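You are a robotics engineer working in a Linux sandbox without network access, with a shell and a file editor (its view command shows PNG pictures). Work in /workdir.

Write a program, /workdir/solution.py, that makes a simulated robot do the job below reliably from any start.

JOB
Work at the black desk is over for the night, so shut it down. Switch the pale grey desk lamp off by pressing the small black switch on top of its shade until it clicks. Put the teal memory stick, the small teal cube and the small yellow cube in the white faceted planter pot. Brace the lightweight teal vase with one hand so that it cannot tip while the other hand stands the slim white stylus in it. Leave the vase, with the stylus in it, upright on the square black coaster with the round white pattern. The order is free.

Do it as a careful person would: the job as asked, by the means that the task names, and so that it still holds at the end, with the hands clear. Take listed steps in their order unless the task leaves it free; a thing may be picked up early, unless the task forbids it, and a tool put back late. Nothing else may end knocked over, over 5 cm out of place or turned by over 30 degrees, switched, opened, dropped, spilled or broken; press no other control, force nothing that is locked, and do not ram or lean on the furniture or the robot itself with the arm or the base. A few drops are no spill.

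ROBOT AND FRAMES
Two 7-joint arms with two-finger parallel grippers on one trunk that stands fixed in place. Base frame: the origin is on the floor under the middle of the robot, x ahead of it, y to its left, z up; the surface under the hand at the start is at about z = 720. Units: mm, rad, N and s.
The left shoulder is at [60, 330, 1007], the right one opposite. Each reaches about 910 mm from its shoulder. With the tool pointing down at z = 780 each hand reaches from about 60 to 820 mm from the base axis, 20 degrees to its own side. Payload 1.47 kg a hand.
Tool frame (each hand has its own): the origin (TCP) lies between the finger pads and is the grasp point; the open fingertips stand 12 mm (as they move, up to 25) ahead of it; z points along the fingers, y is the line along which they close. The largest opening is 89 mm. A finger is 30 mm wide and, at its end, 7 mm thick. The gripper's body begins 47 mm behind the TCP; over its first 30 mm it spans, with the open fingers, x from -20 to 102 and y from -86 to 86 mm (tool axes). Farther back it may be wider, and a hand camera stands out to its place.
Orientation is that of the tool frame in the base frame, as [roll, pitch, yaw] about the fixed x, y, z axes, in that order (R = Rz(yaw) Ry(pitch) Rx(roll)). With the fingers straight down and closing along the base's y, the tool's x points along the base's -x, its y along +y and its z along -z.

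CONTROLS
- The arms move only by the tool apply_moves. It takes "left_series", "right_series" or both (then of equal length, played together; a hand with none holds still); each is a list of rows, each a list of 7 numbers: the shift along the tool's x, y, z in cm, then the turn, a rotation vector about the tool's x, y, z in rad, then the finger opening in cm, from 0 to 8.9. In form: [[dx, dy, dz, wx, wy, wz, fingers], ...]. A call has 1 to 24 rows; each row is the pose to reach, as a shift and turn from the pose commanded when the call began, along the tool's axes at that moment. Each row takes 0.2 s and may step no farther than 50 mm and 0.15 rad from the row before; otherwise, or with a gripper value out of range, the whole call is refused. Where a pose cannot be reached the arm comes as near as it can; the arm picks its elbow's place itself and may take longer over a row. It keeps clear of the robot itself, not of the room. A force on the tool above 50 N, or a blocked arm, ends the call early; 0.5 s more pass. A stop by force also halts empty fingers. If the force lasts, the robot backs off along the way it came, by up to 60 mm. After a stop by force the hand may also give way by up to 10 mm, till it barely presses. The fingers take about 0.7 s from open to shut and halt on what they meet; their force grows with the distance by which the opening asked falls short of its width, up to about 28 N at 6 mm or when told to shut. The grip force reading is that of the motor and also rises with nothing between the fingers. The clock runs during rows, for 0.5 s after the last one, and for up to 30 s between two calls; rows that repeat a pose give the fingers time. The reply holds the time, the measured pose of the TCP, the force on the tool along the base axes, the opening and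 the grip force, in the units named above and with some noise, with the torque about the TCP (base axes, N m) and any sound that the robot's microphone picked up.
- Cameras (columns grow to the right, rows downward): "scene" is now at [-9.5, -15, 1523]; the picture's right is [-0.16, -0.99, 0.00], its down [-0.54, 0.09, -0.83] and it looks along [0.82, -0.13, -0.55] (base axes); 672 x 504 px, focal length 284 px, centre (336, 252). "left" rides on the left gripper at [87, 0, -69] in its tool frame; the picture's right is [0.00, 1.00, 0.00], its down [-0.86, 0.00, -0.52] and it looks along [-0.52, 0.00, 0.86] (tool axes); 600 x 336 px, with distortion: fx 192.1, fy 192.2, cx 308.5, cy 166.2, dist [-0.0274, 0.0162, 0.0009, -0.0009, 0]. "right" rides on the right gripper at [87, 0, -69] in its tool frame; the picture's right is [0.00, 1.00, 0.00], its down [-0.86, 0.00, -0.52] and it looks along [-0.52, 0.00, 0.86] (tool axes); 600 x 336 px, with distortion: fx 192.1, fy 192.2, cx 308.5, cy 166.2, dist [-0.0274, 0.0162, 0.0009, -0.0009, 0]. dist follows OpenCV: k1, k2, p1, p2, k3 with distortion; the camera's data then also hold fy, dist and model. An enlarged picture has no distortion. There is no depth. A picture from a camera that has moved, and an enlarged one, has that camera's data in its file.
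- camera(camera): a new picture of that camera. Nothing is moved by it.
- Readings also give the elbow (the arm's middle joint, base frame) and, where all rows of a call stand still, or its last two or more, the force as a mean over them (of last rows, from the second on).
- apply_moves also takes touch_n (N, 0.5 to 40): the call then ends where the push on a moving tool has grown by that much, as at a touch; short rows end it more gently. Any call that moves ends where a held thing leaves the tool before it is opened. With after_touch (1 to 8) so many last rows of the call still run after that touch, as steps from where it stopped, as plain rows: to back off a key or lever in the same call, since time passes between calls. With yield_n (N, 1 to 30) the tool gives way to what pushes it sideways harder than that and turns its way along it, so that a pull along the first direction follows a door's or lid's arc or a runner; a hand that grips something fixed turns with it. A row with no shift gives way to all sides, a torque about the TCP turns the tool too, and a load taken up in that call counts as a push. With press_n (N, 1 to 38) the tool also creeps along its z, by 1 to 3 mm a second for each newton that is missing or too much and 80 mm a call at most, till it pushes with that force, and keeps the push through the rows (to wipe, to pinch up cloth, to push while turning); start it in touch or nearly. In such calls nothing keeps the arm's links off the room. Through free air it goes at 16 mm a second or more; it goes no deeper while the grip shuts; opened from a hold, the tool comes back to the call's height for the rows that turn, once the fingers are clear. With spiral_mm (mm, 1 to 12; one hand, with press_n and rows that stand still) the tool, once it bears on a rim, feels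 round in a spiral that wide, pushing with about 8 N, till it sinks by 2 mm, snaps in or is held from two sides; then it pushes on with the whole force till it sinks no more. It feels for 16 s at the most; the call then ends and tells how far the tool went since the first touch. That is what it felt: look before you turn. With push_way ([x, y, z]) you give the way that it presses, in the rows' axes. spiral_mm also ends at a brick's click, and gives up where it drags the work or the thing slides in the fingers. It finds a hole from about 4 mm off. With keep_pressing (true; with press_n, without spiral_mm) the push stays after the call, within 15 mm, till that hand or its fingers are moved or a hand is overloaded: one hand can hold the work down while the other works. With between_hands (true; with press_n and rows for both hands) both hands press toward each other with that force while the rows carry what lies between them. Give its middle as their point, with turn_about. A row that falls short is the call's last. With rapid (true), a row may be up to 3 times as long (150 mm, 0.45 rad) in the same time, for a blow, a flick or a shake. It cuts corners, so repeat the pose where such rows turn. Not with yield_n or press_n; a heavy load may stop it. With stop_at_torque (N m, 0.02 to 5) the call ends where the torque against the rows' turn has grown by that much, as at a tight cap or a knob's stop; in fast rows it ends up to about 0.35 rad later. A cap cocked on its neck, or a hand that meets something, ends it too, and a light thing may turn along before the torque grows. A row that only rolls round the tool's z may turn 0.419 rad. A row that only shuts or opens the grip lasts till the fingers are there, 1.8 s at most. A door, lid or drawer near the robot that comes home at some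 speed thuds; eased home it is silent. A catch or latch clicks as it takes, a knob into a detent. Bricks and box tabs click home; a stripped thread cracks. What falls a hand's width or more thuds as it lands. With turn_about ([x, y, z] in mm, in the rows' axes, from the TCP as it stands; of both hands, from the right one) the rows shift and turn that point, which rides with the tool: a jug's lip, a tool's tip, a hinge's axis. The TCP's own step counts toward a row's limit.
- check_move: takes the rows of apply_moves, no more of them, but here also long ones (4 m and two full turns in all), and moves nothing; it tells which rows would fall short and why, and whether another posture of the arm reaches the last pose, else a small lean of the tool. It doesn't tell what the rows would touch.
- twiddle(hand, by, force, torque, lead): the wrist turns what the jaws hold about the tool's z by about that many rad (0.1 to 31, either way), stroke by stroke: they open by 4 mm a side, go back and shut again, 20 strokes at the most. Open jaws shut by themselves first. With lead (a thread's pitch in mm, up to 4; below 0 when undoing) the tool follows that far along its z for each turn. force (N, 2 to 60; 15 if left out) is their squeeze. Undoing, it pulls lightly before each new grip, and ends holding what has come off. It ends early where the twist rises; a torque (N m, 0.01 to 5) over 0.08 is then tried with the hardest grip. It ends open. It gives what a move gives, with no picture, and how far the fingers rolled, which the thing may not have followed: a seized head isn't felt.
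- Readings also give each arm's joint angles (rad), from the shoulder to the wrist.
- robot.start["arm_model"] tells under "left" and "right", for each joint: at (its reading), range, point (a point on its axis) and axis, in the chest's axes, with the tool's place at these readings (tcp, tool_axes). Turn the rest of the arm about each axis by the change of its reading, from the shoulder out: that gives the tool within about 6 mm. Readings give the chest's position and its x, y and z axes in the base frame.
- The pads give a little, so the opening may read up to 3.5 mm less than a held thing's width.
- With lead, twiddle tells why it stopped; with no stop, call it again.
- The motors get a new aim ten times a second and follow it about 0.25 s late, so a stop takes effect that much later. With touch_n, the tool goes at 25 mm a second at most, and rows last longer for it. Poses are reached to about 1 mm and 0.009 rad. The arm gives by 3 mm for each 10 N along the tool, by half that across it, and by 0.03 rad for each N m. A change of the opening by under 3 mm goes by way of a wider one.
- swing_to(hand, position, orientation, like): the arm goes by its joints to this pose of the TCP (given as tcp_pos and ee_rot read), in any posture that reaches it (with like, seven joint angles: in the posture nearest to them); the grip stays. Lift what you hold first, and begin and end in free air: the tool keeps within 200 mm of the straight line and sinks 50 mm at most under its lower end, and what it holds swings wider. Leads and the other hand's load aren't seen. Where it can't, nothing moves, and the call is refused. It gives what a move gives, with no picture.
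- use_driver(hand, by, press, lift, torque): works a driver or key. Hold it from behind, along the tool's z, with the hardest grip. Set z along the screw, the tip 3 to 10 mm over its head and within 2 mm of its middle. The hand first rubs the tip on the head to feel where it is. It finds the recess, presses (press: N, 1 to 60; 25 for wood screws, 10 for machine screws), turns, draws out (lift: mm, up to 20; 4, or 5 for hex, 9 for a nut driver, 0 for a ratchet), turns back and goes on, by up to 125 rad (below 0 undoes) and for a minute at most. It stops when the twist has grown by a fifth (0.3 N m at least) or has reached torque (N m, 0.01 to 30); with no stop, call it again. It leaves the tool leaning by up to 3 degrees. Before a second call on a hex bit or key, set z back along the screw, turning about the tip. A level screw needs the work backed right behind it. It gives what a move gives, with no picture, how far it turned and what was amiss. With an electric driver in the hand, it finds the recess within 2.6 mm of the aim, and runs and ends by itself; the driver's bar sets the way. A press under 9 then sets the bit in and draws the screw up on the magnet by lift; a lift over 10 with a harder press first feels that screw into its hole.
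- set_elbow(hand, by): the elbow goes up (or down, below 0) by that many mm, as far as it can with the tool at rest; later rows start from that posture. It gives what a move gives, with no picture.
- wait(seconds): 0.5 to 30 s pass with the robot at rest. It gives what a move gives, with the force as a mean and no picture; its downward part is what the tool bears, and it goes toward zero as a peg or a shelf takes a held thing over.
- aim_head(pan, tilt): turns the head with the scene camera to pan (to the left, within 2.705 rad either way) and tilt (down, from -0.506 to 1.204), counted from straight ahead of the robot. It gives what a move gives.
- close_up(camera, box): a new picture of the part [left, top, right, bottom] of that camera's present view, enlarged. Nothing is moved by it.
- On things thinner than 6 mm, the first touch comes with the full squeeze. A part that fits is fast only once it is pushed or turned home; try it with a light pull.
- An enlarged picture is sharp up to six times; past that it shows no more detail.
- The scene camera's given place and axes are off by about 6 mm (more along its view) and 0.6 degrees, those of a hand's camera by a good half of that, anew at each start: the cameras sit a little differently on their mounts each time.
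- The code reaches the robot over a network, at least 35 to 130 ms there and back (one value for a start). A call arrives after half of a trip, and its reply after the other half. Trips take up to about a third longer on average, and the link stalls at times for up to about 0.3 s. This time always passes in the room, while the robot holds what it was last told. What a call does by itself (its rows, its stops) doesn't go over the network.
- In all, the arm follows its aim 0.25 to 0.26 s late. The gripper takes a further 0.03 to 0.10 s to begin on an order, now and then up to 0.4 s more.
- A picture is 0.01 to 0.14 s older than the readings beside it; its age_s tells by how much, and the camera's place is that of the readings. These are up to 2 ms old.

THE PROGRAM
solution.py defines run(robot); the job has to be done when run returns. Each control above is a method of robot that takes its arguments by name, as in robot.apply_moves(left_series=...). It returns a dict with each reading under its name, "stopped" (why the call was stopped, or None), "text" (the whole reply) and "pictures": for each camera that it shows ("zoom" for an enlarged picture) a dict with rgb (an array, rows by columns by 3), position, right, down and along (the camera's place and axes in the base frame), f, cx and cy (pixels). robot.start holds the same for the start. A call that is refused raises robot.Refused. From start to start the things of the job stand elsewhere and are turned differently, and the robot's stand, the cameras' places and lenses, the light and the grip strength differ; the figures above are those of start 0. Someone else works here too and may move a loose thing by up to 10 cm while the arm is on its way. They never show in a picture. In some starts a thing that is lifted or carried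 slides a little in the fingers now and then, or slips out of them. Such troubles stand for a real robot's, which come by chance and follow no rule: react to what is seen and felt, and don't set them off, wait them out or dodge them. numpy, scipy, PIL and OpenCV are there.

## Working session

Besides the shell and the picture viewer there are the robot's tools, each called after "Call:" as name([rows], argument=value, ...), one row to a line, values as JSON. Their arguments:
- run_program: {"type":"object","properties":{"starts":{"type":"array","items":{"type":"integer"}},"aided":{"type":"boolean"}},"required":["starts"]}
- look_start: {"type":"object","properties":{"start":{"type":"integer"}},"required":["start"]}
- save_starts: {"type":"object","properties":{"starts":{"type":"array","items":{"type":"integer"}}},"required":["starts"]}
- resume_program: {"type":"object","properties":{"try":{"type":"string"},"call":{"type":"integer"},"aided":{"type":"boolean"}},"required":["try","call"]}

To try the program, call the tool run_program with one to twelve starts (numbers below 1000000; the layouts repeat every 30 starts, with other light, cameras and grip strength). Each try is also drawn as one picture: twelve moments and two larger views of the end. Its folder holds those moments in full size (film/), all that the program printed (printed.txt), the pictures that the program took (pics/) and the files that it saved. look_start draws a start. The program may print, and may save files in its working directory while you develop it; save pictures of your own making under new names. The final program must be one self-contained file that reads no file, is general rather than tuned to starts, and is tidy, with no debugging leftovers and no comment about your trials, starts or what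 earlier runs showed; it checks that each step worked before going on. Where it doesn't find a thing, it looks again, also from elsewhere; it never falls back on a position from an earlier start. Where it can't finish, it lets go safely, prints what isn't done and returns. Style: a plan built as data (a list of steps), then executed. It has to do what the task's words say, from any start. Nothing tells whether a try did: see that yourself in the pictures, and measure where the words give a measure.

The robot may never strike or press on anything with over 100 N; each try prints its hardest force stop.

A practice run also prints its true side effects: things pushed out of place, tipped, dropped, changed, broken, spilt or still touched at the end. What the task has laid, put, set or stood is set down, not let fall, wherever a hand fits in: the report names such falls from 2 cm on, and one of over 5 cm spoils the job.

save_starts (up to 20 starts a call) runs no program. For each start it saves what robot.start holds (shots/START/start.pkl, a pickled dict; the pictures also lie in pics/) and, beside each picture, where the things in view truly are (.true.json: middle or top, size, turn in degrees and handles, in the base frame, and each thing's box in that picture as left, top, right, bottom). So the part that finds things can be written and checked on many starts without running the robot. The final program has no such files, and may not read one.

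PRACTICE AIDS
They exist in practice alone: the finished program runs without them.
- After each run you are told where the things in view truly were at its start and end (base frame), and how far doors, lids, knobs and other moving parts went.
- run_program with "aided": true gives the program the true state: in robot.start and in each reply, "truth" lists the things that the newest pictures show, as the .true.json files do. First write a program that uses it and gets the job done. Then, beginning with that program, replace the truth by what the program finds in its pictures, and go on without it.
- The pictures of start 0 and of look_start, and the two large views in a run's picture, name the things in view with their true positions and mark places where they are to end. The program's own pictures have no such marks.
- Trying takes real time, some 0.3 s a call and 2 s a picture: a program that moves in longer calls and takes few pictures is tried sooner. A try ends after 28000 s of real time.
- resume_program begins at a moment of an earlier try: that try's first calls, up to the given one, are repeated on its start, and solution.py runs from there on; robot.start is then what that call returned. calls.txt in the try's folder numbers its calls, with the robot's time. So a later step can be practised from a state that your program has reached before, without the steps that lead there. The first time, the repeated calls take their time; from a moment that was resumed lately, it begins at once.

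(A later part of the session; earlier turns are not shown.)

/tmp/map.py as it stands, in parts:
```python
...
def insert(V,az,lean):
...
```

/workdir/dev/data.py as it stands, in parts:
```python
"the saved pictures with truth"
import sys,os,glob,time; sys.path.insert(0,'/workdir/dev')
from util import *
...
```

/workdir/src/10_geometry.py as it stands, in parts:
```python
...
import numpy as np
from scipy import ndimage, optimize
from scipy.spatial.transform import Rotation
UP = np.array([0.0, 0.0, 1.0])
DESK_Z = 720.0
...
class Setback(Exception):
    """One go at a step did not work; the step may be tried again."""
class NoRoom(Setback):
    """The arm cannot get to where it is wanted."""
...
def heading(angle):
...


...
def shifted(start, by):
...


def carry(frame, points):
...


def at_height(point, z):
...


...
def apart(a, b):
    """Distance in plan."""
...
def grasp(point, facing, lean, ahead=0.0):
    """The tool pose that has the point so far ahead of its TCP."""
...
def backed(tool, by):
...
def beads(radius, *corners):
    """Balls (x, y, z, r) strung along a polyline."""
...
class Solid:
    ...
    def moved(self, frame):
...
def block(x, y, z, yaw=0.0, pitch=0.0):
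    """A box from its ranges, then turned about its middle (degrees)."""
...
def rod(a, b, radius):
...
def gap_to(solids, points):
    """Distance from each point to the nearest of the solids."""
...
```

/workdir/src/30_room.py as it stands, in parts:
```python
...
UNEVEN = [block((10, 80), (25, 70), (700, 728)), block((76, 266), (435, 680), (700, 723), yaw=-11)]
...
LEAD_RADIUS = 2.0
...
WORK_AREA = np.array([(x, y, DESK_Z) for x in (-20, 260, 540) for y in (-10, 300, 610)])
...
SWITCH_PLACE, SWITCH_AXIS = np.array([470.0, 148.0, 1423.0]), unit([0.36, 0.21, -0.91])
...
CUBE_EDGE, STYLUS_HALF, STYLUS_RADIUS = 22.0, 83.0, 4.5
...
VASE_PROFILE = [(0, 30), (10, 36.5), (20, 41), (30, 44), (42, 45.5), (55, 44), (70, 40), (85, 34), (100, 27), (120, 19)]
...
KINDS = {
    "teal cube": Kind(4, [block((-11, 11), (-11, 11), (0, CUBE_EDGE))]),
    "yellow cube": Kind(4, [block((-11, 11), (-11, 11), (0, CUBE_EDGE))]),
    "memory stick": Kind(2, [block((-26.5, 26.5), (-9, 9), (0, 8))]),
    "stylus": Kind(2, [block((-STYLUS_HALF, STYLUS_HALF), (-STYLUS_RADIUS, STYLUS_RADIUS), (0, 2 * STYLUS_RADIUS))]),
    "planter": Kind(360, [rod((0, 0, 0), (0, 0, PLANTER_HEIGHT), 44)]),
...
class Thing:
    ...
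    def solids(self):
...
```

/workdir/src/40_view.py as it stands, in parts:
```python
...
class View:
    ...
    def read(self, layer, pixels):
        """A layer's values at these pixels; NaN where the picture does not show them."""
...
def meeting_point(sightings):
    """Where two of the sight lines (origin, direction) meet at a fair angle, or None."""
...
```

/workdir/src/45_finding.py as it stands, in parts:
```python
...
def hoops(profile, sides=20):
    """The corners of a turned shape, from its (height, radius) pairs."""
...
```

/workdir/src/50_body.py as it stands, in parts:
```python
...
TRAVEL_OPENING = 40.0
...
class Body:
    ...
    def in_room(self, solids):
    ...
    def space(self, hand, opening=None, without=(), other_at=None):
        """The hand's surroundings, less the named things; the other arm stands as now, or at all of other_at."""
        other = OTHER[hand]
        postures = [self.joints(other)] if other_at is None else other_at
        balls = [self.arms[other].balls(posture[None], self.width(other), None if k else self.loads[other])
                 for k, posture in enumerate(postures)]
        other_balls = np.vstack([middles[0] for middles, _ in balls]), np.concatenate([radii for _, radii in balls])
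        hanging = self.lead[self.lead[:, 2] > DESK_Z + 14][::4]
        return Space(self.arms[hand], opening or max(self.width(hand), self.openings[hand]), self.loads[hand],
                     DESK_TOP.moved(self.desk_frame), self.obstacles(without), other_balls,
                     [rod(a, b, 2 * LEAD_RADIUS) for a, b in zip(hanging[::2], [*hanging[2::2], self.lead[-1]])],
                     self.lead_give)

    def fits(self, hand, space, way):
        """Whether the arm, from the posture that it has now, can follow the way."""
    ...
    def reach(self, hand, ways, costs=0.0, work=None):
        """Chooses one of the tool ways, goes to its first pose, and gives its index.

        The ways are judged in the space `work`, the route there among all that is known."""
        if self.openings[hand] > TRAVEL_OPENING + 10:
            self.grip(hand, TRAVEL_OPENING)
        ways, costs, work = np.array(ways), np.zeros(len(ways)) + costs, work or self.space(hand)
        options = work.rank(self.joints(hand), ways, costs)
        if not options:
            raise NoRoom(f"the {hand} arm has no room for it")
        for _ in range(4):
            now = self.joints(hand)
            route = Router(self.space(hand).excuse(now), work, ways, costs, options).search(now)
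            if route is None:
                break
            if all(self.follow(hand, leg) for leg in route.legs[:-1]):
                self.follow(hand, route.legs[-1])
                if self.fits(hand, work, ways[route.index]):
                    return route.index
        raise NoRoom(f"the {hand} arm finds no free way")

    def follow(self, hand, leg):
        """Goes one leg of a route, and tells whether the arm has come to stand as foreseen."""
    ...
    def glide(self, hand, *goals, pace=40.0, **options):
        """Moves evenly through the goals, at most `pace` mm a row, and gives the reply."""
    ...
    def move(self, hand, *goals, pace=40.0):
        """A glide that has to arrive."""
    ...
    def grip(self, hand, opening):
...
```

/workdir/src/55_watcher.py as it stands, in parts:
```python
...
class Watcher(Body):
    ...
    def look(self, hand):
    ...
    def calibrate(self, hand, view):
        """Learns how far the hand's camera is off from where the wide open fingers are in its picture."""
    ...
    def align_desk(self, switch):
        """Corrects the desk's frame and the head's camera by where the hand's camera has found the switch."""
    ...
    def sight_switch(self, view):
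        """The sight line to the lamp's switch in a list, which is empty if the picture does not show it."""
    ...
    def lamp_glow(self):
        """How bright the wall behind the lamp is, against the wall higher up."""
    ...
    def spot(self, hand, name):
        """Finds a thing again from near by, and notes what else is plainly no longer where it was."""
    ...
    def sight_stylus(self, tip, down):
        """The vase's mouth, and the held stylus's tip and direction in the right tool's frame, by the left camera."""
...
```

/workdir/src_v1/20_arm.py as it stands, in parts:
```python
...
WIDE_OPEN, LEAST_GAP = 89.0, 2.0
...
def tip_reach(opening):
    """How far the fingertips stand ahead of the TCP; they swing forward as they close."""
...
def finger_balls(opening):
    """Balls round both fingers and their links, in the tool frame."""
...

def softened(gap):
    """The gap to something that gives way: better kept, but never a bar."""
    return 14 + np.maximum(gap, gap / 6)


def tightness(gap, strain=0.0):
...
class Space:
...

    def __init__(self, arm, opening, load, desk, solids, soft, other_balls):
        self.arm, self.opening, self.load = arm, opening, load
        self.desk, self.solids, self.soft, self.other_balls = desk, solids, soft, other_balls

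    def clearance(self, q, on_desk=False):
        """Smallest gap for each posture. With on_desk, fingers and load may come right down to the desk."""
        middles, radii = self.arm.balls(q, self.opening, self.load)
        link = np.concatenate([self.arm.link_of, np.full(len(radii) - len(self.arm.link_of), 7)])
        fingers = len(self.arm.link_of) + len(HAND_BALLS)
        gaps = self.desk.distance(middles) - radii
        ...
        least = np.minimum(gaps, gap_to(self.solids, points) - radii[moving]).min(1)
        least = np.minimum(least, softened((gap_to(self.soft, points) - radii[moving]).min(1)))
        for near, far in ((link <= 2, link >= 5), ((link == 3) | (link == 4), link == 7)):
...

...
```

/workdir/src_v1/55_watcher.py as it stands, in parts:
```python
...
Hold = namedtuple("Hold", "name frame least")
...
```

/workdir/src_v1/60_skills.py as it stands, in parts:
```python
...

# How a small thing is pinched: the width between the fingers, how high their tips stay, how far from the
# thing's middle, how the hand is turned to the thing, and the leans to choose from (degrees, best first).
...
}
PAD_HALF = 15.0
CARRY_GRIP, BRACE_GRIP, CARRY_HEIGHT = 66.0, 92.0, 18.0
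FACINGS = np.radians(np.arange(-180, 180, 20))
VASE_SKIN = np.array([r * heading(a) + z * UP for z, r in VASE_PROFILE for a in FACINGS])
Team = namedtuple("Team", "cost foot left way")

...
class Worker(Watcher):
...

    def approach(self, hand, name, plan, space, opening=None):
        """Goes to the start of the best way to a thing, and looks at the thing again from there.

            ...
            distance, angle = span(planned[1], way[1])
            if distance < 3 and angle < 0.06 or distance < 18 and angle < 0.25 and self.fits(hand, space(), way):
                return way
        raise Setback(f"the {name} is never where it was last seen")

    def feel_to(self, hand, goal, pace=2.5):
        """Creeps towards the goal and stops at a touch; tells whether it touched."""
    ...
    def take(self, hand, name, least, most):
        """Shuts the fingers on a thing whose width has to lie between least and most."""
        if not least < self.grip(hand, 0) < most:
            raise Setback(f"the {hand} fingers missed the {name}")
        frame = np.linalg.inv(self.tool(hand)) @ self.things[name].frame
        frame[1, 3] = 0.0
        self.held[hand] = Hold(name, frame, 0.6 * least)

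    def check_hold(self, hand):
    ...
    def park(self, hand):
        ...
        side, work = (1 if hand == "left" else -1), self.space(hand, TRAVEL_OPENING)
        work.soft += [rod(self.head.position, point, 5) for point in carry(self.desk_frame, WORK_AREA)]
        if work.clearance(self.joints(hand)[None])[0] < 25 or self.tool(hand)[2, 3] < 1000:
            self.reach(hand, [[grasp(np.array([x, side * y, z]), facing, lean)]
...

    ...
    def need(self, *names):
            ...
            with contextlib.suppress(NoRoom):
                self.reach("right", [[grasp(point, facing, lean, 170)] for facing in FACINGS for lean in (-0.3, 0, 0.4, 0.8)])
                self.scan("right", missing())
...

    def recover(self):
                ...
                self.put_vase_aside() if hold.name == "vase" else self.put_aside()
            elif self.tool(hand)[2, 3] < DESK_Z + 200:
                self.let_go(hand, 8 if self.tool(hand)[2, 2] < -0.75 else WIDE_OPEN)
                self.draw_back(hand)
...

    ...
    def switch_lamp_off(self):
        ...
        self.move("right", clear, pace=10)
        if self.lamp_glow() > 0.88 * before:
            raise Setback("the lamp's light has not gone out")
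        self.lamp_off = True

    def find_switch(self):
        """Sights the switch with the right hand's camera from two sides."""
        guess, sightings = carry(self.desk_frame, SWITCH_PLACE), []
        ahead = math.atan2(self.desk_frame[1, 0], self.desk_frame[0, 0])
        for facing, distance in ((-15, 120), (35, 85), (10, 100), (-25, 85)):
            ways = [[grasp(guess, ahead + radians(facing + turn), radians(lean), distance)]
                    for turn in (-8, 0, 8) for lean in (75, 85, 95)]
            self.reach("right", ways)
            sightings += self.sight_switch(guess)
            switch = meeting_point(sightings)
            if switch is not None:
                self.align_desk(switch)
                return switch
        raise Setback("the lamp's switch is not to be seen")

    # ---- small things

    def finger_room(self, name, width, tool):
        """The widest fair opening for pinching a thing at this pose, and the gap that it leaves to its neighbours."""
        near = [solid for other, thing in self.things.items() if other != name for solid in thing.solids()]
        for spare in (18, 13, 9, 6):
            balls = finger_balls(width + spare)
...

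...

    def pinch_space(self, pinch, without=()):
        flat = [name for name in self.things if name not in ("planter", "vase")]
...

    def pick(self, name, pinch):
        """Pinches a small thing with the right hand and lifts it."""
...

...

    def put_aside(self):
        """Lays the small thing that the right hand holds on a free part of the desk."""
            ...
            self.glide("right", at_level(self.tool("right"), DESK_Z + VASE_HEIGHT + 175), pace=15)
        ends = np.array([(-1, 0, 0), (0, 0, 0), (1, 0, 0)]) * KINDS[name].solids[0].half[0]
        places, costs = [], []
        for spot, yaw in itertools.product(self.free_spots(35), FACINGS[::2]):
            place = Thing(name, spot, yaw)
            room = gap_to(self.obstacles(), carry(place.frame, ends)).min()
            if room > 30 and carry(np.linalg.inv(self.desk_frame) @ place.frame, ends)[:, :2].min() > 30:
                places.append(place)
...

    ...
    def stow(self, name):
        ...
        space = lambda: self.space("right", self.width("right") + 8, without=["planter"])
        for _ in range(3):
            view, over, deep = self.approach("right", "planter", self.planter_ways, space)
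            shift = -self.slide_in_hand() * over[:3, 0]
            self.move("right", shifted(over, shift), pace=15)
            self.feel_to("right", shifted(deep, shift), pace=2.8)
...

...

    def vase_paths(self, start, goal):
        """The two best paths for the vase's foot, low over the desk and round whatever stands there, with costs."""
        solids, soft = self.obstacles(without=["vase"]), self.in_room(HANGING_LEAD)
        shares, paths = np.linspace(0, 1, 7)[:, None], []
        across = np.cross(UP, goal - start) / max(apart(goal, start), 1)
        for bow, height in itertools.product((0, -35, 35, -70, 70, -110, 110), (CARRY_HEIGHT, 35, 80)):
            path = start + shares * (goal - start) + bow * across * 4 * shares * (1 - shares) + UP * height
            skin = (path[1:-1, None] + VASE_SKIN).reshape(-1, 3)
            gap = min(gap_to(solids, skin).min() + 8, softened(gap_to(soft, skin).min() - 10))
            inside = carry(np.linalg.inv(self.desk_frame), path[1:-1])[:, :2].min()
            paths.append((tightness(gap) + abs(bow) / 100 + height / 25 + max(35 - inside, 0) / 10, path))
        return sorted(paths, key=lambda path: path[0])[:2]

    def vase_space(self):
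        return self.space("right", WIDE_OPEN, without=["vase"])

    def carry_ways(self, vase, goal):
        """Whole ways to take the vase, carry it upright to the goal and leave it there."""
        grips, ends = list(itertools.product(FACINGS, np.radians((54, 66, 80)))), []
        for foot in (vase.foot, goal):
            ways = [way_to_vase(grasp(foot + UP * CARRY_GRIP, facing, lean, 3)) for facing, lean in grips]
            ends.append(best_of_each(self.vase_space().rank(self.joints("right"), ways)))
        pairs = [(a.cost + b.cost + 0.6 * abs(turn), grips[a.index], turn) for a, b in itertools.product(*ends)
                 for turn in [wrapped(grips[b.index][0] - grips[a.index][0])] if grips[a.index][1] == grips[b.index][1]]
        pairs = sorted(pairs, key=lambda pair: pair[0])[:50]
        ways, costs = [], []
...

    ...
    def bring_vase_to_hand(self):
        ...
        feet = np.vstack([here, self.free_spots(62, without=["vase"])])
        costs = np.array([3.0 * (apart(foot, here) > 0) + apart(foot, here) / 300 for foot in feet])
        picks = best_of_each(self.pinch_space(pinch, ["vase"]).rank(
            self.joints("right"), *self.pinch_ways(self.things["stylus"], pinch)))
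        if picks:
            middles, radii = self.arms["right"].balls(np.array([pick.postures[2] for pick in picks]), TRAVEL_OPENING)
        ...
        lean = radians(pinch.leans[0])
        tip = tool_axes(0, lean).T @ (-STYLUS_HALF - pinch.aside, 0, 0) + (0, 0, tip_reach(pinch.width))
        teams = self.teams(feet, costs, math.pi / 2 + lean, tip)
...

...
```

```bash
cd /workdir && cat > dev/sub.py <<'E'
def sub(p,*pairs):
    p='/workdir/'+p; s=open(p).read()
    for a,b in zip(pairs[::2],pairs[1::2]):
        assert s.count(a)==1,(p,a,s.count(a)); s=s.replace(a,b)
    open(p,'w').write(s)
def between(p,a,b,new):
    p='/workdir/'+p; s=open(p).read(); assert s.count(a)==1,(a,s.count(a)); i=s.index(a); j=s.index(b,i+1) if b else len(s)
    open(p,'w').write(s[:i]+new+s[j:])
E
python3 - <<'E'
import sys; sys.path.insert(0,'/workdir/dev')
from sub import *
sub('src/50_body.py','''        hanging = self.lead[self.lead[:, 2] > DESK_Z + 14][::4]
''','''        hanging = self.lead[self.lead[:, 2] > DESK_Z + 14]
        knots = hanging[np.linspace(0, len(hanging) - 1, 5).astype(int)]
''','''                     [rod(a, b, 2 * LEAD_RADIUS) for a, b in zip(hanging[::2], [*hanging[2::2], self.lead[-1]])],
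                     self.lead_give)
''','''                     [rod(a, b, 2 * LEAD_RADIUS) for a, b in zip(knots, knots[1:])], self.lead_give)
''')
sub('src/20_arm.py','''def softened(gap):
    """The gap to something that gives way: better kept, but never a bar."""
    return 14 + np.maximum(gap, gap / 6)
''','''def softened(gap, give):
    """The gap to something that gives way by so much: better kept, but a bar only beyond that."""
    return LEAST_GAP + 12 + np.maximum(gap, gap * 12 / give)
''','''desk, solids, soft, other_balls):''','''desk, solids, other_balls, soft, give):''',
'''        self.desk, self.solids, self.soft, self.other_balls = desk, solids, soft, other_balls
''','''        self.desk, self.solids, self.other_balls, self.soft, self.give = desk, solids, other_balls, soft, give
''','''radii[moving]).min(1)))''','''radii[moving]).min(1), self.give))''')
P='src/60_skills.py'
between(P,'# How a small thing is pinched','PAD_HALF =','''# How a small thing is pinched: the width between the fingers, how high their tips stay and how the hand is turned
# to the thing; then how far from the thing's middle and at what lean (degrees) it may be done, best first.
Pinch = namedtuple("Pinch", "width above turn asides leans")
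PINCHES = {
    "teal cube": Pinch(CUBE_EDGE, 10.0, 0, (0,), (0, -12, 12, -24, 24, -36, 36)),
    "yellow cube": Pinch(CUBE_EDGE, 10.0, 0, (0,), (0, -12, 12, -24, 24, -36, 36)),
    "memory stick": Pinch(18.0, 0.0, 0, (0, -7, 7), (0, -10, 10, -20, 20)),
    "stylus": Pinch(2 * STYLUS_RADIUS, 0.0, 0, (61,), (-12, 0, -20)),
}
# Pinches that only serve to bring a thing out of a tight spot.
MAKESHIFT_PINCHES = {
    "memory stick": [Pinch(53.0, 0.0, 90, (0, -6, 6, -11, 11), (0, -12, 12, -24, 24, -36, 36)),
                     Pinch(18.0, 0.0, 0, (14, -14, 21, -21), (0, -12, 12, -24, 24))],
    "stylus": [Pinch(2 * STYLUS_RADIUS, 0.0, 0, (0, -30, 30, -55, 55), (0, -15, 15, -30, 30, -45, 45))],
}
''')
sub(P,'''VASE_SKIN = np.array([r * heading(a) + z * UP for z, r in VASE_PROFILE for a in FACINGS])
''','''VASE_BALLS = np.array([(0, 0, z, r) for z, r in ((45, 45), (78, 37), (105, 26), (135, 20), (155, 22))]
                      + [(*point, 12) for point in hoops([(12, 24)], 8)])
''',
'''    def approach(self, hand, name, plan, space, opening=None):''','''    def approach(self, hand, name, plan, space, opening=None, still_good=lambda way: True):''',
'''            if distance < 3 and angle < 0.06 or distance < 18 and angle < 0.25 and self.fits(hand, space(), way):
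                return way
''','''            near = distance < 3 and angle < 0.06 or distance < 18 and angle < 0.25 and self.fits(hand, space(), way)
            if near and still_good(way):
                return way
''',
'''        if not least < self.grip(hand, 0) < most:
''','''        width = self.grip(hand, 0)
        if self.readings["stopped"] or not least < width < most:
''','Hold(name, frame, 0.6 * least)','Hold(name, frame, max(0.3 * width, 5))',
'''        work.soft += [rod(self.head.position, point, 5) for point in carry(self.desk_frame, WORK_AREA)]
''','''        work.soft, work.give = [rod(self.head.position, point, 5) for point in carry(self.desk_frame, WORK_AREA)], 72.0
''',
'''[[grasp(point, facing, lean, 170)] for facing in FACINGS for lean in (-0.3, 0, 0.4, 0.8)]''','''[[grasp(point, facing, lean, 210)] for facing in FACINGS for lean in (-0.3, 0, 0.3, 0.6)]''',
'''            elif self.tool(hand)[2, 3] < DESK_Z + 200:
''','''            elif self.tool(hand)[2, 3] < DESK_Z + 200 and hand not in self.drawn_back:
''',
'''        if self.lamp_glow() > 0.88 * before:
''','''        if self.lamp_glow() > before * (0.97 if "click" in reply["text"] else 0.85):
''')
between(P,'    def find_switch','    # ---- small things','''    def find_switch(self):
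        """Sights the switch with the right hand's camera from two sides; the first picture also calibrates it."""
        guess, sightings = carry(self.desk_frame, SWITCH_PLACE), []
        ahead = math.atan2(self.desk_frame[1, 0], self.desk_frame[0, 0])
        for facing, lean, distance, above in ((10, 112, 55, 30), (-15, 85, 120, 0), (35, 85, 85, 0), (-25, 85, 85, 0)):
            ways = [[grasp(guess + above * UP, ahead + radians(facing + turn), radians(lean + nod), distance)]
                    for turn in (-8, 0, 8) for nod in (-5, 0, 5)]
            self.reach("right", ways, work=self.space("right", WIDE_OPEN))
            if above:
                self.grip("right", WIDE_OPEN)
            view = self.look("right")
            if above:
                self.calibrate("right", view)
            sightings += self.sight_switch(view)
            switch = meeting_point(sightings)
            if switch is not None:
                self.align_desk(switch)
                return switch
        raise Setback("the lamp's switch is not to be seen")

''')
between(P,'    def finger_room','    def pinch_space','''    def lead_gap(self, tool, opening):
        """How far the lead stays from the fingers and from the space between them."""
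        tip, half = tip_reach(opening), opening / 2 + 7
        jaws = block((-PAD_HALF, PAD_HALF), (-half, half), (tip - 45, tip)).moved(tool)
        return jaws.distance(beads(2, *self.lead[::3])[:, :3]).min() - LEAD_RADIUS

    def finger_room(self, name, width, tool):
        """The widest fair opening for a pinch at this pose, and the gap that it leaves to the thing's neighbours."""
        near = [solid for other, thing in self.things.items() if other != name for solid in thing.solids()]
        for spare in (18, 13, 9, 6):
            balls = finger_balls(width + spare)
            gap = min((gap_to(near, carry(tool, balls[:, :3])) - balls[:, 3]).min(), self.lead_gap(tool, width + spare))
            if gap > 2:
                break
        return width + spare, gap

    def slide_out(self, thing, grip):
        """The shift that draws a flat thing, held at `grip`, out from under the lead; none if it lies free."""
        solid, = thing.solids()
        if solid.half[2] > 8 or solid.distance(beads(2, *self.lead[::3])[:, :3]).min() > 0:
            return np.zeros(3)
        crossing, across = self.lead[solid.distance(self.lead).argmin()], self.desk_frame[:3, 1]
        away = across * np.sign((grip - crossing) @ across)
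        return away * ((crossing - solid.middle) @ away + np.abs(away @ solid.rotation) @ solid.half + 15)

    def pinch_ways(self, thing, pinch, shun_lead=False):
        """Ways to look at a thing, pinch it and lift it, and their costs."""
        sides, ways, costs = KINDS[thing.name].sides, [], []
        others = [solid for name, other in self.things.items() if name not in (thing.name, "coaster") for solid in other.solids()]
        spine = carry(thing.frame, np.linspace(-1, 1, 9)[:, None] * (KINDS[thing.name].solids[0].half[0], 0, 0) + 5 * UP)
        for side, aside, lean in itertools.product(range(sides), pinch.asides, np.radians(pinch.leans)):
            facing = thing.yaw + radians(pinch.turn) + side * 2 * math.pi / sides
            tip = thing.foot + aside * heading(facing) + UP * (pinch.above + PAD_HALF * abs(math.sin(lean)))
            tool = grasp(tip, facing, lean, tip_reach(pinch.width))
            opening, gap = self.finger_room(thing.name, pinch.width, tool)
            if shun_lead and self.lead_gap(tool, opening) < 1:
                continue
            slide = self.slide_out(thing, tip)
            swept = gap_to(others, spine + np.linspace(0, 1, 6)[:, None, None] * slide).min() if slide.any() else 99
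            bump = gap_to(self.in_room(UNEVEN), tip) < 18 and not pinch.above
            ways.append([backed(tool, 75), backed(tool, 30), tool, shifted(tool, slide + 6 * UP), shifted(tool, slide + 35 * UP)])
            costs.append(5 * abs(lean - radians(pinch.leans[0])) + abs(aside - pinch.asides[0]) / pinch.width / 0.5 ** 1
                         + (pinch.width + 18 - opening) / 8 + max(2 - gap, 0) + 1.5 * bump
                         + np.linalg.norm(slide) / 40 + max(12 - swept, 0))
        if not ways:
            raise NoRoom(f"the lead is in the way at the {thing.name}")
        return ways, costs

''')
sub(P,'abs(aside - pinch.asides[0]) / pinch.width / 0.5 ** 1','0.4 * pinch.asides.index(aside)')
between(P,'    def pick(self','    def put_aside','''    def pick(self, name, pinch, shun_lead):
        """Pinches a small thing with the right hand and lifts it."""
        self.openings["right"] = min(pinch.width + 18, TRAVEL_OPENING)
        _, above, tool, drawn, lifted = self.approach(
            "right", name, lambda thing: self.pinch_ways(thing, pinch, shun_lead), lambda: self.pinch_space(pinch),
            still_good=lambda way: not shun_lead or self.lead_gap(way[2], pinch.width + 6) > -0.5)
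        self.openings["right"], _ = self.finger_room(name, pinch.width, tool)
        self.move("right", above, backed(tool, 16), pace=15)
        if self.feel_to("right", tool if pinch.above else shifted(tool, -2 * UP)):
            if self.tool("right")[2, 3] > tool[2, 3] + 11 - pinch.above / 2:
                raise Setback(f"the fingers came down on something beside the {name}")
            self.glide("right", shifted(self.tool("right"), 1.2 * UP))
        self.take("right", name, min(pinch.width / 2, 5), pinch.width + min(0.3 * pinch.width, 8))
        solid = KINDS[name].solids[0].moved(self.held["right"].frame)
        reach = solid.rotation[:, 0] * (solid.half[0] - solid.half[1])
        self.loads["right"] = beads(solid.half[1] + 1, solid.middle - reach, solid.middle + reach)
        del self.things[name]
        self.move("right", shifted(tool, 6 * UP), drawn, lifted, pace=10)
        self.check_hold("right")

    def fetch(self, name):
        """Picks a small thing up properly, first bringing it into the open if there is no room for that."""
        for shun_lead, pinch in itertools.product((True, False), (PINCHES[name], *MAKESHIFT_PINCHES.get(name, ()))):
            try:
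                self.pick(name, pinch, shun_lead)
            except NoRoom:
                continue
            if pinch is not PINCHES[name]:
                self.put_aside()
                self.pick(name, PINCHES[name], True)
            return
        raise NoRoom(f"the right hand has no room to take the {name}")

    def free_spots(self, radius, without=()):
        """Even places on the desk, near the robot, with so much room round them."""
        spots = carry(self.desk_frame, [(x, y, DESK_Z) for x in range(55, 270, 35) for y in range(75, 400, 35)])
        return spots[(gap_to(self.obstacles(without), spots) > radius) & (self.gap_to_bumps(spots) > 36)]

    def gap_to_bumps(self, points):
        return np.minimum(gap_to(self.in_room(UNEVEN), points), self.gap_to_lead(points))

    def gap_to_lead(self, points):
        return np.sqrt(spatial.cKDTree(self.lead).query(points)[0] ** 2) - LEAD_RADIUS

''')
sub(P,'np.sqrt(spatial.cKDTree(self.lead).query(points)[0] ** 2)','spatial.KDTree(self.lead).query(points)[0]',
'''            room = gap_to(self.obstacles(), carry(place.frame, ends)).min()
''','''            room = min(gap_to(obstacles, carry(place.frame, ends)).min(), self.gap_to_bumps(carry(place.frame, ends)).min() + 10)
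''','''        ends = np.array([(-1, 0, 0), (0, 0, 0), (1, 0, 0)]) * KINDS[name].solids[0].half[0]
        places, costs = [], []
''','''        ends = np.linspace(-1, 1, 5)[:, None] * (KINDS[name].solids[0].half[0], 0, 0)
        obstacles, places, costs = self.obstacles(), [], []
''','''        for _ in range(3):
            view, over, deep = self.approach("right", "planter", self.planter_ways, space)
            shift = -self.slide_in_hand() * over[:3, 0]
''','''        for offset in (0, 6, -6):
            view, over, deep = self.approach("right", "planter", self.planter_ways, space)
            shift = offset * over[:3, 0]
''')
sub('src/10_geometry.py','from scipy import ndimage, optimize','from scipy import ndimage, spatial')
between(P,'    def vase_paths','    def vase_space','''    def vase_paths(self, start, goal):
        """The best few paths for the vase's foot, low over the desk and round whatever is there, with their costs."""
        bends = carry(self.desk_frame, [(x, y, DESK_Z) for x in range(45, 400, 35) for y in range(45, 440, 35)])
        bends = np.vstack([(start + goal) / 2, bends])
        legs = np.stack([np.linalg.norm(bends - end, axis=1) for end in (start, goal)]) + 1e-6
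        shares, first = np.linspace(0, 1, 17)[:, None, None], (legs[0] / legs.sum(0))[:, None]
        tracks = np.swapaxes(start + (bends - start) * np.minimum(shares / first, 1)
                             + (goal - bends) * np.maximum((shares - first) / (1 - first), 0), 0, 1)
        heights = np.repeat([CARRY_HEIGHT, 35, 80], len(tracks))
        paths = np.tile(tracks, (3, 1, 1)) + heights[:, None, None] * UP
        balls = paths[:, 1:-1, None] + VASE_BALLS[:, :3]
        gaps = np.minimum(gap_to(self.obstacles(without=["vase"]), balls), self.gap_to_lead(balls) + 4) - VASE_BALLS[:, 3]
        gaps = gaps.min(2)
        costs = (tightness(np.maximum(gaps + 10, 0)).mean(1) + np.maximum(-gaps.min(1), 0) / 2 + heights / 18
                 + np.tile(legs.sum(0), 3) / 200)
        chosen = []
        for k in np.argsort(costs)[:60]:
            if all(np.abs(paths[k] - paths[other]).max() > 30 for other in chosen):
                chosen.append(k)
        return [(costs[k], paths[k, ::2]) for k in chosen[:3]]

''')
sub(P,'pair[0])[:50]','pair[0])[:40]',
'''        costs = np.array([3.0 * (apart(foot, here) > 0) + apart(foot, here) / 300 for foot in feet])
''','''        costs = np.array([3.0 * (apart(foot, here) > 0) + apart(foot, here) / 300 for foot in feet])
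        beyond_lead = (feet - self.lead[0]) @ self.desk_frame[:3, 1] > 0
        costs += 4.0 * beyond_lead * (costs > 0)
''','-STYLUS_HALF - pinch.aside,','-STYLUS_HALF - pinch.asides[0],',
'''        for _ in range(4):
            self.check_hold("right")
            mouth, tip, down = self.sight_stylus(tip, down)
            tool = self.tool("right")
            over = shifted(tool, mouth + 14 * UP - carry(tool, tip))
            self.move("right", over, pace=8)
            if apart(carry(tool, tip), mouth) > 12:
                continue
            if not self.feel_to("right", shifted(over, -34 * UP), pace=3.0):
                break
            self.move("right", shifted(over, 12 * UP), pace=8)
''','''        offsets = itertools.cycle((0, 6, -6))
        for _ in range(6):
            self.check_hold("right")
            mouth, tip, down = self.sight_stylus(tip, down)
            tool = self.tool("right")
            over = shifted(tool, mouth + 14 * UP - carry(tool, tip))
            if apart(carry(tool, tip), mouth) > 12:
                self.move("right", shifted(over, 12 * UP), pace=8)
                continue
            over = shifted(over, next(offsets) * at_height(self.tool("left")[:3, 2], 0))
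            self.move("right", over, pace=8)
            if not self.feel_to("right", shifted(over, -34 * UP), pace=3.0):
                break
            self.move("right", shifted(over, 12 * UP), pace=8)
''',
'''            elif self.tool(hand)[2, 3] < DESK_Z + 200 and hand not in self.drawn_back:
''','''            elif self.tool(hand)[2, 3] < DESK_Z + 200:
''')
E
grep -n "def carry_vase" -A22 src/60_skills.py
```

```text
390:    def carry_vase(self, goal, onto=None):
391-        """Carries the vase with the right hand to the goal, which is looked at on the way if it is a thing."""
392-        _, high, tool, *path, down, _, _ = self.approach(
393-            "right", "vase", lambda vase: self.carry_ways(vase, goal), self.vase_space, WIDE_OPEN)
394-        self.move("right", backed(high, 45), high, pace=14)
395-        self.move("right", tool, pace=6)
396-        self.take("right", "vase", 72, 87)
397-        foot = self.held["right"].frame[:3, 3]
398-        self.bear_vase(path[:1], pace=8)
399-        if onto:
400-            far = max(sum(apart(carry(step, foot), goal) > 105 for step in path), 1)
401-            self.bear_vase(path[1:far])
402-            path, seen = path[far - 1:], self.spot("right", onto).foot
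403-            if apart(seen, goal) > 20:
404-                raise Setback(f"the {onto} is not where it was")
405-            goal = at_height(seen, goal[2])
406-        miss = at_height(goal - carry(down, foot), 0)
407-        self.bear_vase([shifted(step, miss * (k + 1) / len(path)) for k, step in enumerate(path)])
408-        self.set_vase_down(shifted(down, miss))
409-
410-    def bear_vase(self, steps, pace=22.0):
411-        """Moves with the vase in hand, and makes sure on the way that it has not sunk in the fingers."""
412-        for k in range(0, len(steps), 3):
```

```bash
cd /workdir && grep -B2 -A1 MOVED runs/010_start{47,59}/printed.txt | cut -c1-170 | sed 's/runs.010_//; s/.printed.txt//' | head -90; grep -h "in hand\|tip \[" runs/0{08,10}*/printed.txt | cut -c1-250
```

```text
start47-  [115] t=223.5 (0+4s) apply r1 [405.3, 91.9, 787.8] F=[-0.18, -0.3, 0.07] w=83.2 q=[0.6, 0.6, 0.1, 2.5, -0.3, -0.9, -0.1]  
start47-  [116] t=224.7 (0+5s) apply r3 [405.0, 91.6, 805.8] F=[-0.3, 0.0, -0.3] w=83.2 q=[0.6, 0.6, 0.1, 2.5, -0.3, -0.8, -0.1]  
start47:      MOVED stylus [413.0, 95.0, 807.0] -> [412.0, 94.0, 825.0]
start47-  [117] t=227.0 (0+9s) apply r7 [552.7, 49.6, 807.9] F=[0.0, -1.0, -1.0] w=83.2 q=[0.6, 0.7, 0.0, 2.2, -0.1, -0.7, -0.0]  
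start47:      MOVED stylus [412.0, 94.0, 825.0] -> [560.0, 49.0, 827.0]
start47-  [118] camera right pic 22
start47-  [119] t=228.6 (0+9s) apply r5 [647.4, 22.9, 811.3] F=[-0.3, 1.8, 2.8] w=83.2 q=[0.6, 0.8, -0.1, 2.0, 0.1, -0.6, -0.0]  
start47:      MOVED memory stick [437.0, -9.0, 772.0] -> [443.0, -23.0, 772.0]
start47:      MOVED printed planter [436.0, -9.0, 752.0] -> [442.0, -22.0, 752.0]
start47:      MOVED test cube [436.0, -10.0, 735.0] -> [441.0, -22.0, 735.0]
start47:      MOVED test cube2 [438.0, -8.0, 757.0] -> [444.0, -22.0, 757.0]
start47:      MOVED stylus [560.0, 49.0, 827.0] -> [652.0, 19.0, 830.0]
start47-  [120] t=229.8 (0+10s) apply r3 [691.6, 16.1, 817.0] F=[-7.3, 9.2, 11.3] w=83.2 q=[0.7, 0.8, -0.2, 1.8, 0.3, -0.5, -0.0]  
start47:      MOVED stylus [652.0, 19.0, 830.0] -> [687.0, 13.0, 835.0]
start47-Setback: the right hand did not arrive: None.
--
start47-== put_vase_aside
start47-  [121] t=231.8 (0+16s) apply r7 [594.2, 6.5, 810.0] F=[0.5, -0.1, -0.5] w=83.2 q=[0.8, 0.7, -0.2, 2.2, 0.4, -0.6, -0.0]  
start47:      MOVED stylus [687.0, 13.0, 835.0] -> [590.0, 4.0, 828.0]
start47-  [122] t=235.2 (0+25s) apply r16 [592.9, 13.7, 788.5] F=[-1.1, 0.2, 1.1] w=82.7 q=[0.9, 0.8, -0.1, 2.1, 0.4, -0.7, -0.0] stopped in row 14 (
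start47:      MOVED stylus [590.0, 4.0, 828.0] -> [591.0, 12.0, 807.0]
start47-  [123] t=236.1 (0+7s) apply r1 [592.9, 13.7, 788.6] F=[-0.05, 0.68, 0.24] w=88.7 q=[0.9, 0.8, -0.1, 2.1, 0.4, -0.7, -0.0]  
--
start47-  [132] t=257.9 (0+5s) apply r4 [596.0, 11.7, 787.5] F=[-0.2, 0.0, 0.2] w=89.0 q=[0.7, 0.7, -0.3, 1.8, 1.7, 0.9, -2.3]  
start47-  [133] t=259.4 (0+5s) apply r1 [595.8, 11.8, 787.8] F=[-0.08, -0.27, 0.42] w=82.2 q=[0.7, 0.7, -0.3, 1.8, 1.7, 0.9, -2.3]  
start47:      MOVED stylus [591.0, 11.0, 807.0] -> [598.0, 9.0, 807.0]
start47-  [134] t=260.5 (0+10s) apply r3 [595.5, 12.1, 807.0] F=[-0.3, -0.3, -1.0] w=82.2 q=[0.7, 0.7, -0.3, 1.9, 1.7, 0.9, -2.3]  
start47:      MOVED stylus [598.0, 9.0, 807.0] -> [598.0, 9.0, 826.0]
start47-  [135] camera right pic 25
start47-  [136] t=261.7 (0+9s) apply r3 [628.1, -20.7, 805.5] F=[0.4, -0.5, -0.8] w=82.2 q=[0.7, 0.6, -0.3, 1.9, 2.0, 0.7, -2.3]  
start47:      MOVED stylus [597.0, 9.0, 826.0] -> [628.0, -24.0, 825.0]
start47-  [137] t=263.5 (0+13s) apply r5 [677.1, -12.0, 810.0] F=[0.3, 0.2, -0.8] w=82.2 q=[0.9, 0.8, -0.4, 1.7, 2.6, 0.2, -2.3]  
start47:      MOVED stylus [628.0, -24.0, 825.0] -> [674.0, -9.0, 829.0]
start47-  [138] t=264.4 (0+7s) apply r2 [696.2, 6.6, 809.3] F=[-0.3, 0.4, -1.1] w=82.2 q=[1.0, 0.9, -0.5, 1.4, 2.8, 0.0, -2.3]  
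start47:      MOVED stylus [674.0, -9.0, 829.0] -> [693.0, 10.0, 828.0]
start47-  [139] t=267.3 (0+20s) apply r12 [696.2, 7.8, 792.3] F=[-0.9, 0.6, 0.9] w=81.7 q=[1.0, 1.0, -0.6, 1.4, 2.7, 0.1, -2.2] stopped in row 11 (ri
start47:      MOVED stylus [693.0, 10.0, 828.0] -> [701.0, 10.0, 809.0]
start47-  [140] t=268.2 (0+7s) apply r1 [696.2, 7.7, 792.2] F=[-0.16, 0.08, 0.27] w=88.7 q=[1.0, 1.0, -0.6, 1.4, 2.7, 0.1, -2.2]  
--
start59-  [103] t=199.2 (0+4s) apply r1 [588.2, -247.6, 788.2] F=[-0.15, 0.13, 0.39] w=82.0 q=[0.6, 0.6, -0.7, 2.2, 1.8, 1.1, -2.5]  
start59-  [104] t=200.4 (0+4s) apply r3 [587.7, -246.7, 806.0] F=[0.0, 1.0, -1.1] w=82.0 q=[0.6, 0.5, -0.7, 2.2, 1.7, 1.1, -2.4]  
start59:      MOVED stylus [587.0, -251.0, 807.0] -> [586.0, -250.0, 825.0]
start59-  [105] t=202.6 (0+7s) apply r4 [606.2, -314.5, 805.7] F=[-0.6, 0.1, 0.2] w=0.3 q=[0.5, 0.5, -0.8, 2.2, 1.9, 1.1, -2.4] stopped in row 4 (rig
start59:      MOVED stylus [586.0, -250.0, 825.0] -> [646.0, -270.0, 806.0]
start59-Setback: the right hand did not arrive: stopped in row 4 (right hand): the held thing left the tool; the commanded pose is now the measured o
--
start59-  [116] t=224.8 (0+4s) apply r1 [645.5, -269.8, 787.5] F=[0.0, -0.11, 0.29] w=82.8 q=[0.7, 1.0, -0.2, 1.7, 1.5, -0.9, -0.4]  
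start59-  [117] t=226.1 (0+3s) apply r3 [646.2, -270.6, 804.4] F=[-0.9, -0.2, -1.1] w=82.8 q=[0.7, 1.0, -0.2, 1.7, 1.5, -0.9, -0.4]  
start59:      MOVED stylus [647.0, -271.0, 806.0] -> [648.0, -271.0, 823.0]
start59-  [118] t=227.3 (0+4s) apply r3 [614.6, -328.6, 806.9] F=[0.5, 0.1, -1.7] w=82.8 q=[0.7, 0.9, -0.3, 2.1, 1.3, -0.9, -0.2]  
start59:      MOVED stylus [648.0, -271.0, 823.0] -> [615.0, -330.0, 825.0]
start59-  [119] camera right pic 23
start59-  [120] t=228.6 (0+8s) apply r3 [616.4, -384.9, 807.7] F=[-0.3, 0.8, -0.1] w=82.8 q=[0.6, 0.9, -0.3, 2.2, 1.1, -0.9, -0.0]  
start59:      MOVED stylus [615.0, -330.0, 825.0] -> [617.0, -386.0, 826.0]
start59-  [121] t=230.0 (0+10s) apply r4 [648.0, -443.2, 809.9] F=[0.4, 0.9, -0.4] w=82.8 q=[0.5, 0.9, -0.4, 2.1, 1.0, -0.8, 0.0]  
start59:      MOVED memory stick [516.0, -363.0, 772.0] -> [511.0, -377.0, 772.0]
start59:      MOVED printed planter [517.0, -364.0, 752.0] -> [512.0, -379.0, 752.0]
start59:      MOVED test cube [517.0, -365.0, 735.0] -> [511.0, -379.0, 735.0]
start59:      MOVED test cube2 [519.0, -366.0, 757.0] -> [513.0, -381.0, 757.0]
start59:      MOVED stylus [617.0, -386.0, 826.0] -> [649.0, -443.0, 828.0]
start59-  [122] t=232.4 (0+16s) apply r13 [646.8, -443.0, 797.4] F=[0.2, 0.4, -1.0] w=82.8 q=[0.5, 0.9, -0.4, 2.1, 1.0, -0.8, 0.1] stopped in row 9 (
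start59:      MOVED stylus [649.0, -443.0, 828.0] -> [648.0, -443.0, 815.0]
start59-  [123] t=233.4 (0+7s) apply r1 [646.9, -442.8, 797.5] F=[-0.02, 0.43, 0.02] w=88.7 q=[0.5, 0.9, -0.4, 2.1, 1.0, -0.8, 0.1]  
start59:      MOVED stylus [648.0, -443.0, 815.0] -> [647.0, -443.0, 810.0]
start59-  [124] t=236.0 (0+14s) apply r10 [597.6, -402.7, 848.4] F=[0.3, 0.4, -0.1] w=88.7 q=[0.6, 0.7, -0.3, 2.3, 1.1, -0.9, -0.0]  
     in hand [ 0.3 -0.3 27.6] thought [-0.  -0.6 25. ] 1
     in hand [-0.1  0.4 23.3] thought [-0.5  1.1 24.5] 1
     in hand [ 0.3  0.5 22.9] thought [ 0.1  1.1 21.6] 0
     {'name': 'stylus', 'centre': [491.0, -110.0, 952.0], 'size': [166.0, 9.0, 9.0], 'yaw': 143.0, 'tilt': 90, 'foot_top_z': [869.0, 1035.0]} tip [-144.3    0.2   22.2] -> [-143.9   -1.    22.7]
     in hand [ 0.5 -0.7 25.1] thought [-0.5 -0.1 25.1] 0
     in hand [-1.3 -0.1 28.9] thought [-1.5  0.1 27.3] 11
     {'name': 'stylus', 'centre': [336.0, -55.0, 4.0], 'size': [166.0, 9.0, 9.0], 'yaw': -53.0, 'tilt': 23, 'foot_top_z': [-2.0, 10.0]} tip [-138.2   -0.    56.4] -> [-1082.    -0.   177.]
     in hand [ 0.1  0.1 24.1] thought [ 0.2 -0.  24.3] 1
     in hand [ 1.4 -0.3 24.3] thought [ 1.7  0.  24. ] 1
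     in hand [-1.2  0.1 22.7] thought [-0.5  0.  21.7] 1
     {'name': 'stylus', 'centre': [408.0, 94.0, 951.0], 'size': [166.0, 9.0, 9.0], 'yaw': -12.0, 'tilt': 90, 'foot_top_z': [868.0, 1034.0]} tip [-142.8   -0.2   55. ] -> [-142.7   -0.3   56.3]
     in hand [-0.4  0.7 24.6] thought [ 0.1  0.  25. ] 1
     in hand [-0.9  0.5 27.2] thought [ 0.2 -0.  24.8] 0
     in hand [-1.6  0.6 22.7] thought [-0.9  0.  21.4] 0
     {'name': 'stylus', 'centre': [589.0, -245.0, 951.0], 'size': [166.0, 9.0, 9.0], 'yaw': -76.0, 'tilt': 90, 'foot_top_z': [868.0, 1034.0]} tip [-143.6   -0.    21.8] -> [-144.    -0.    22.2]
```

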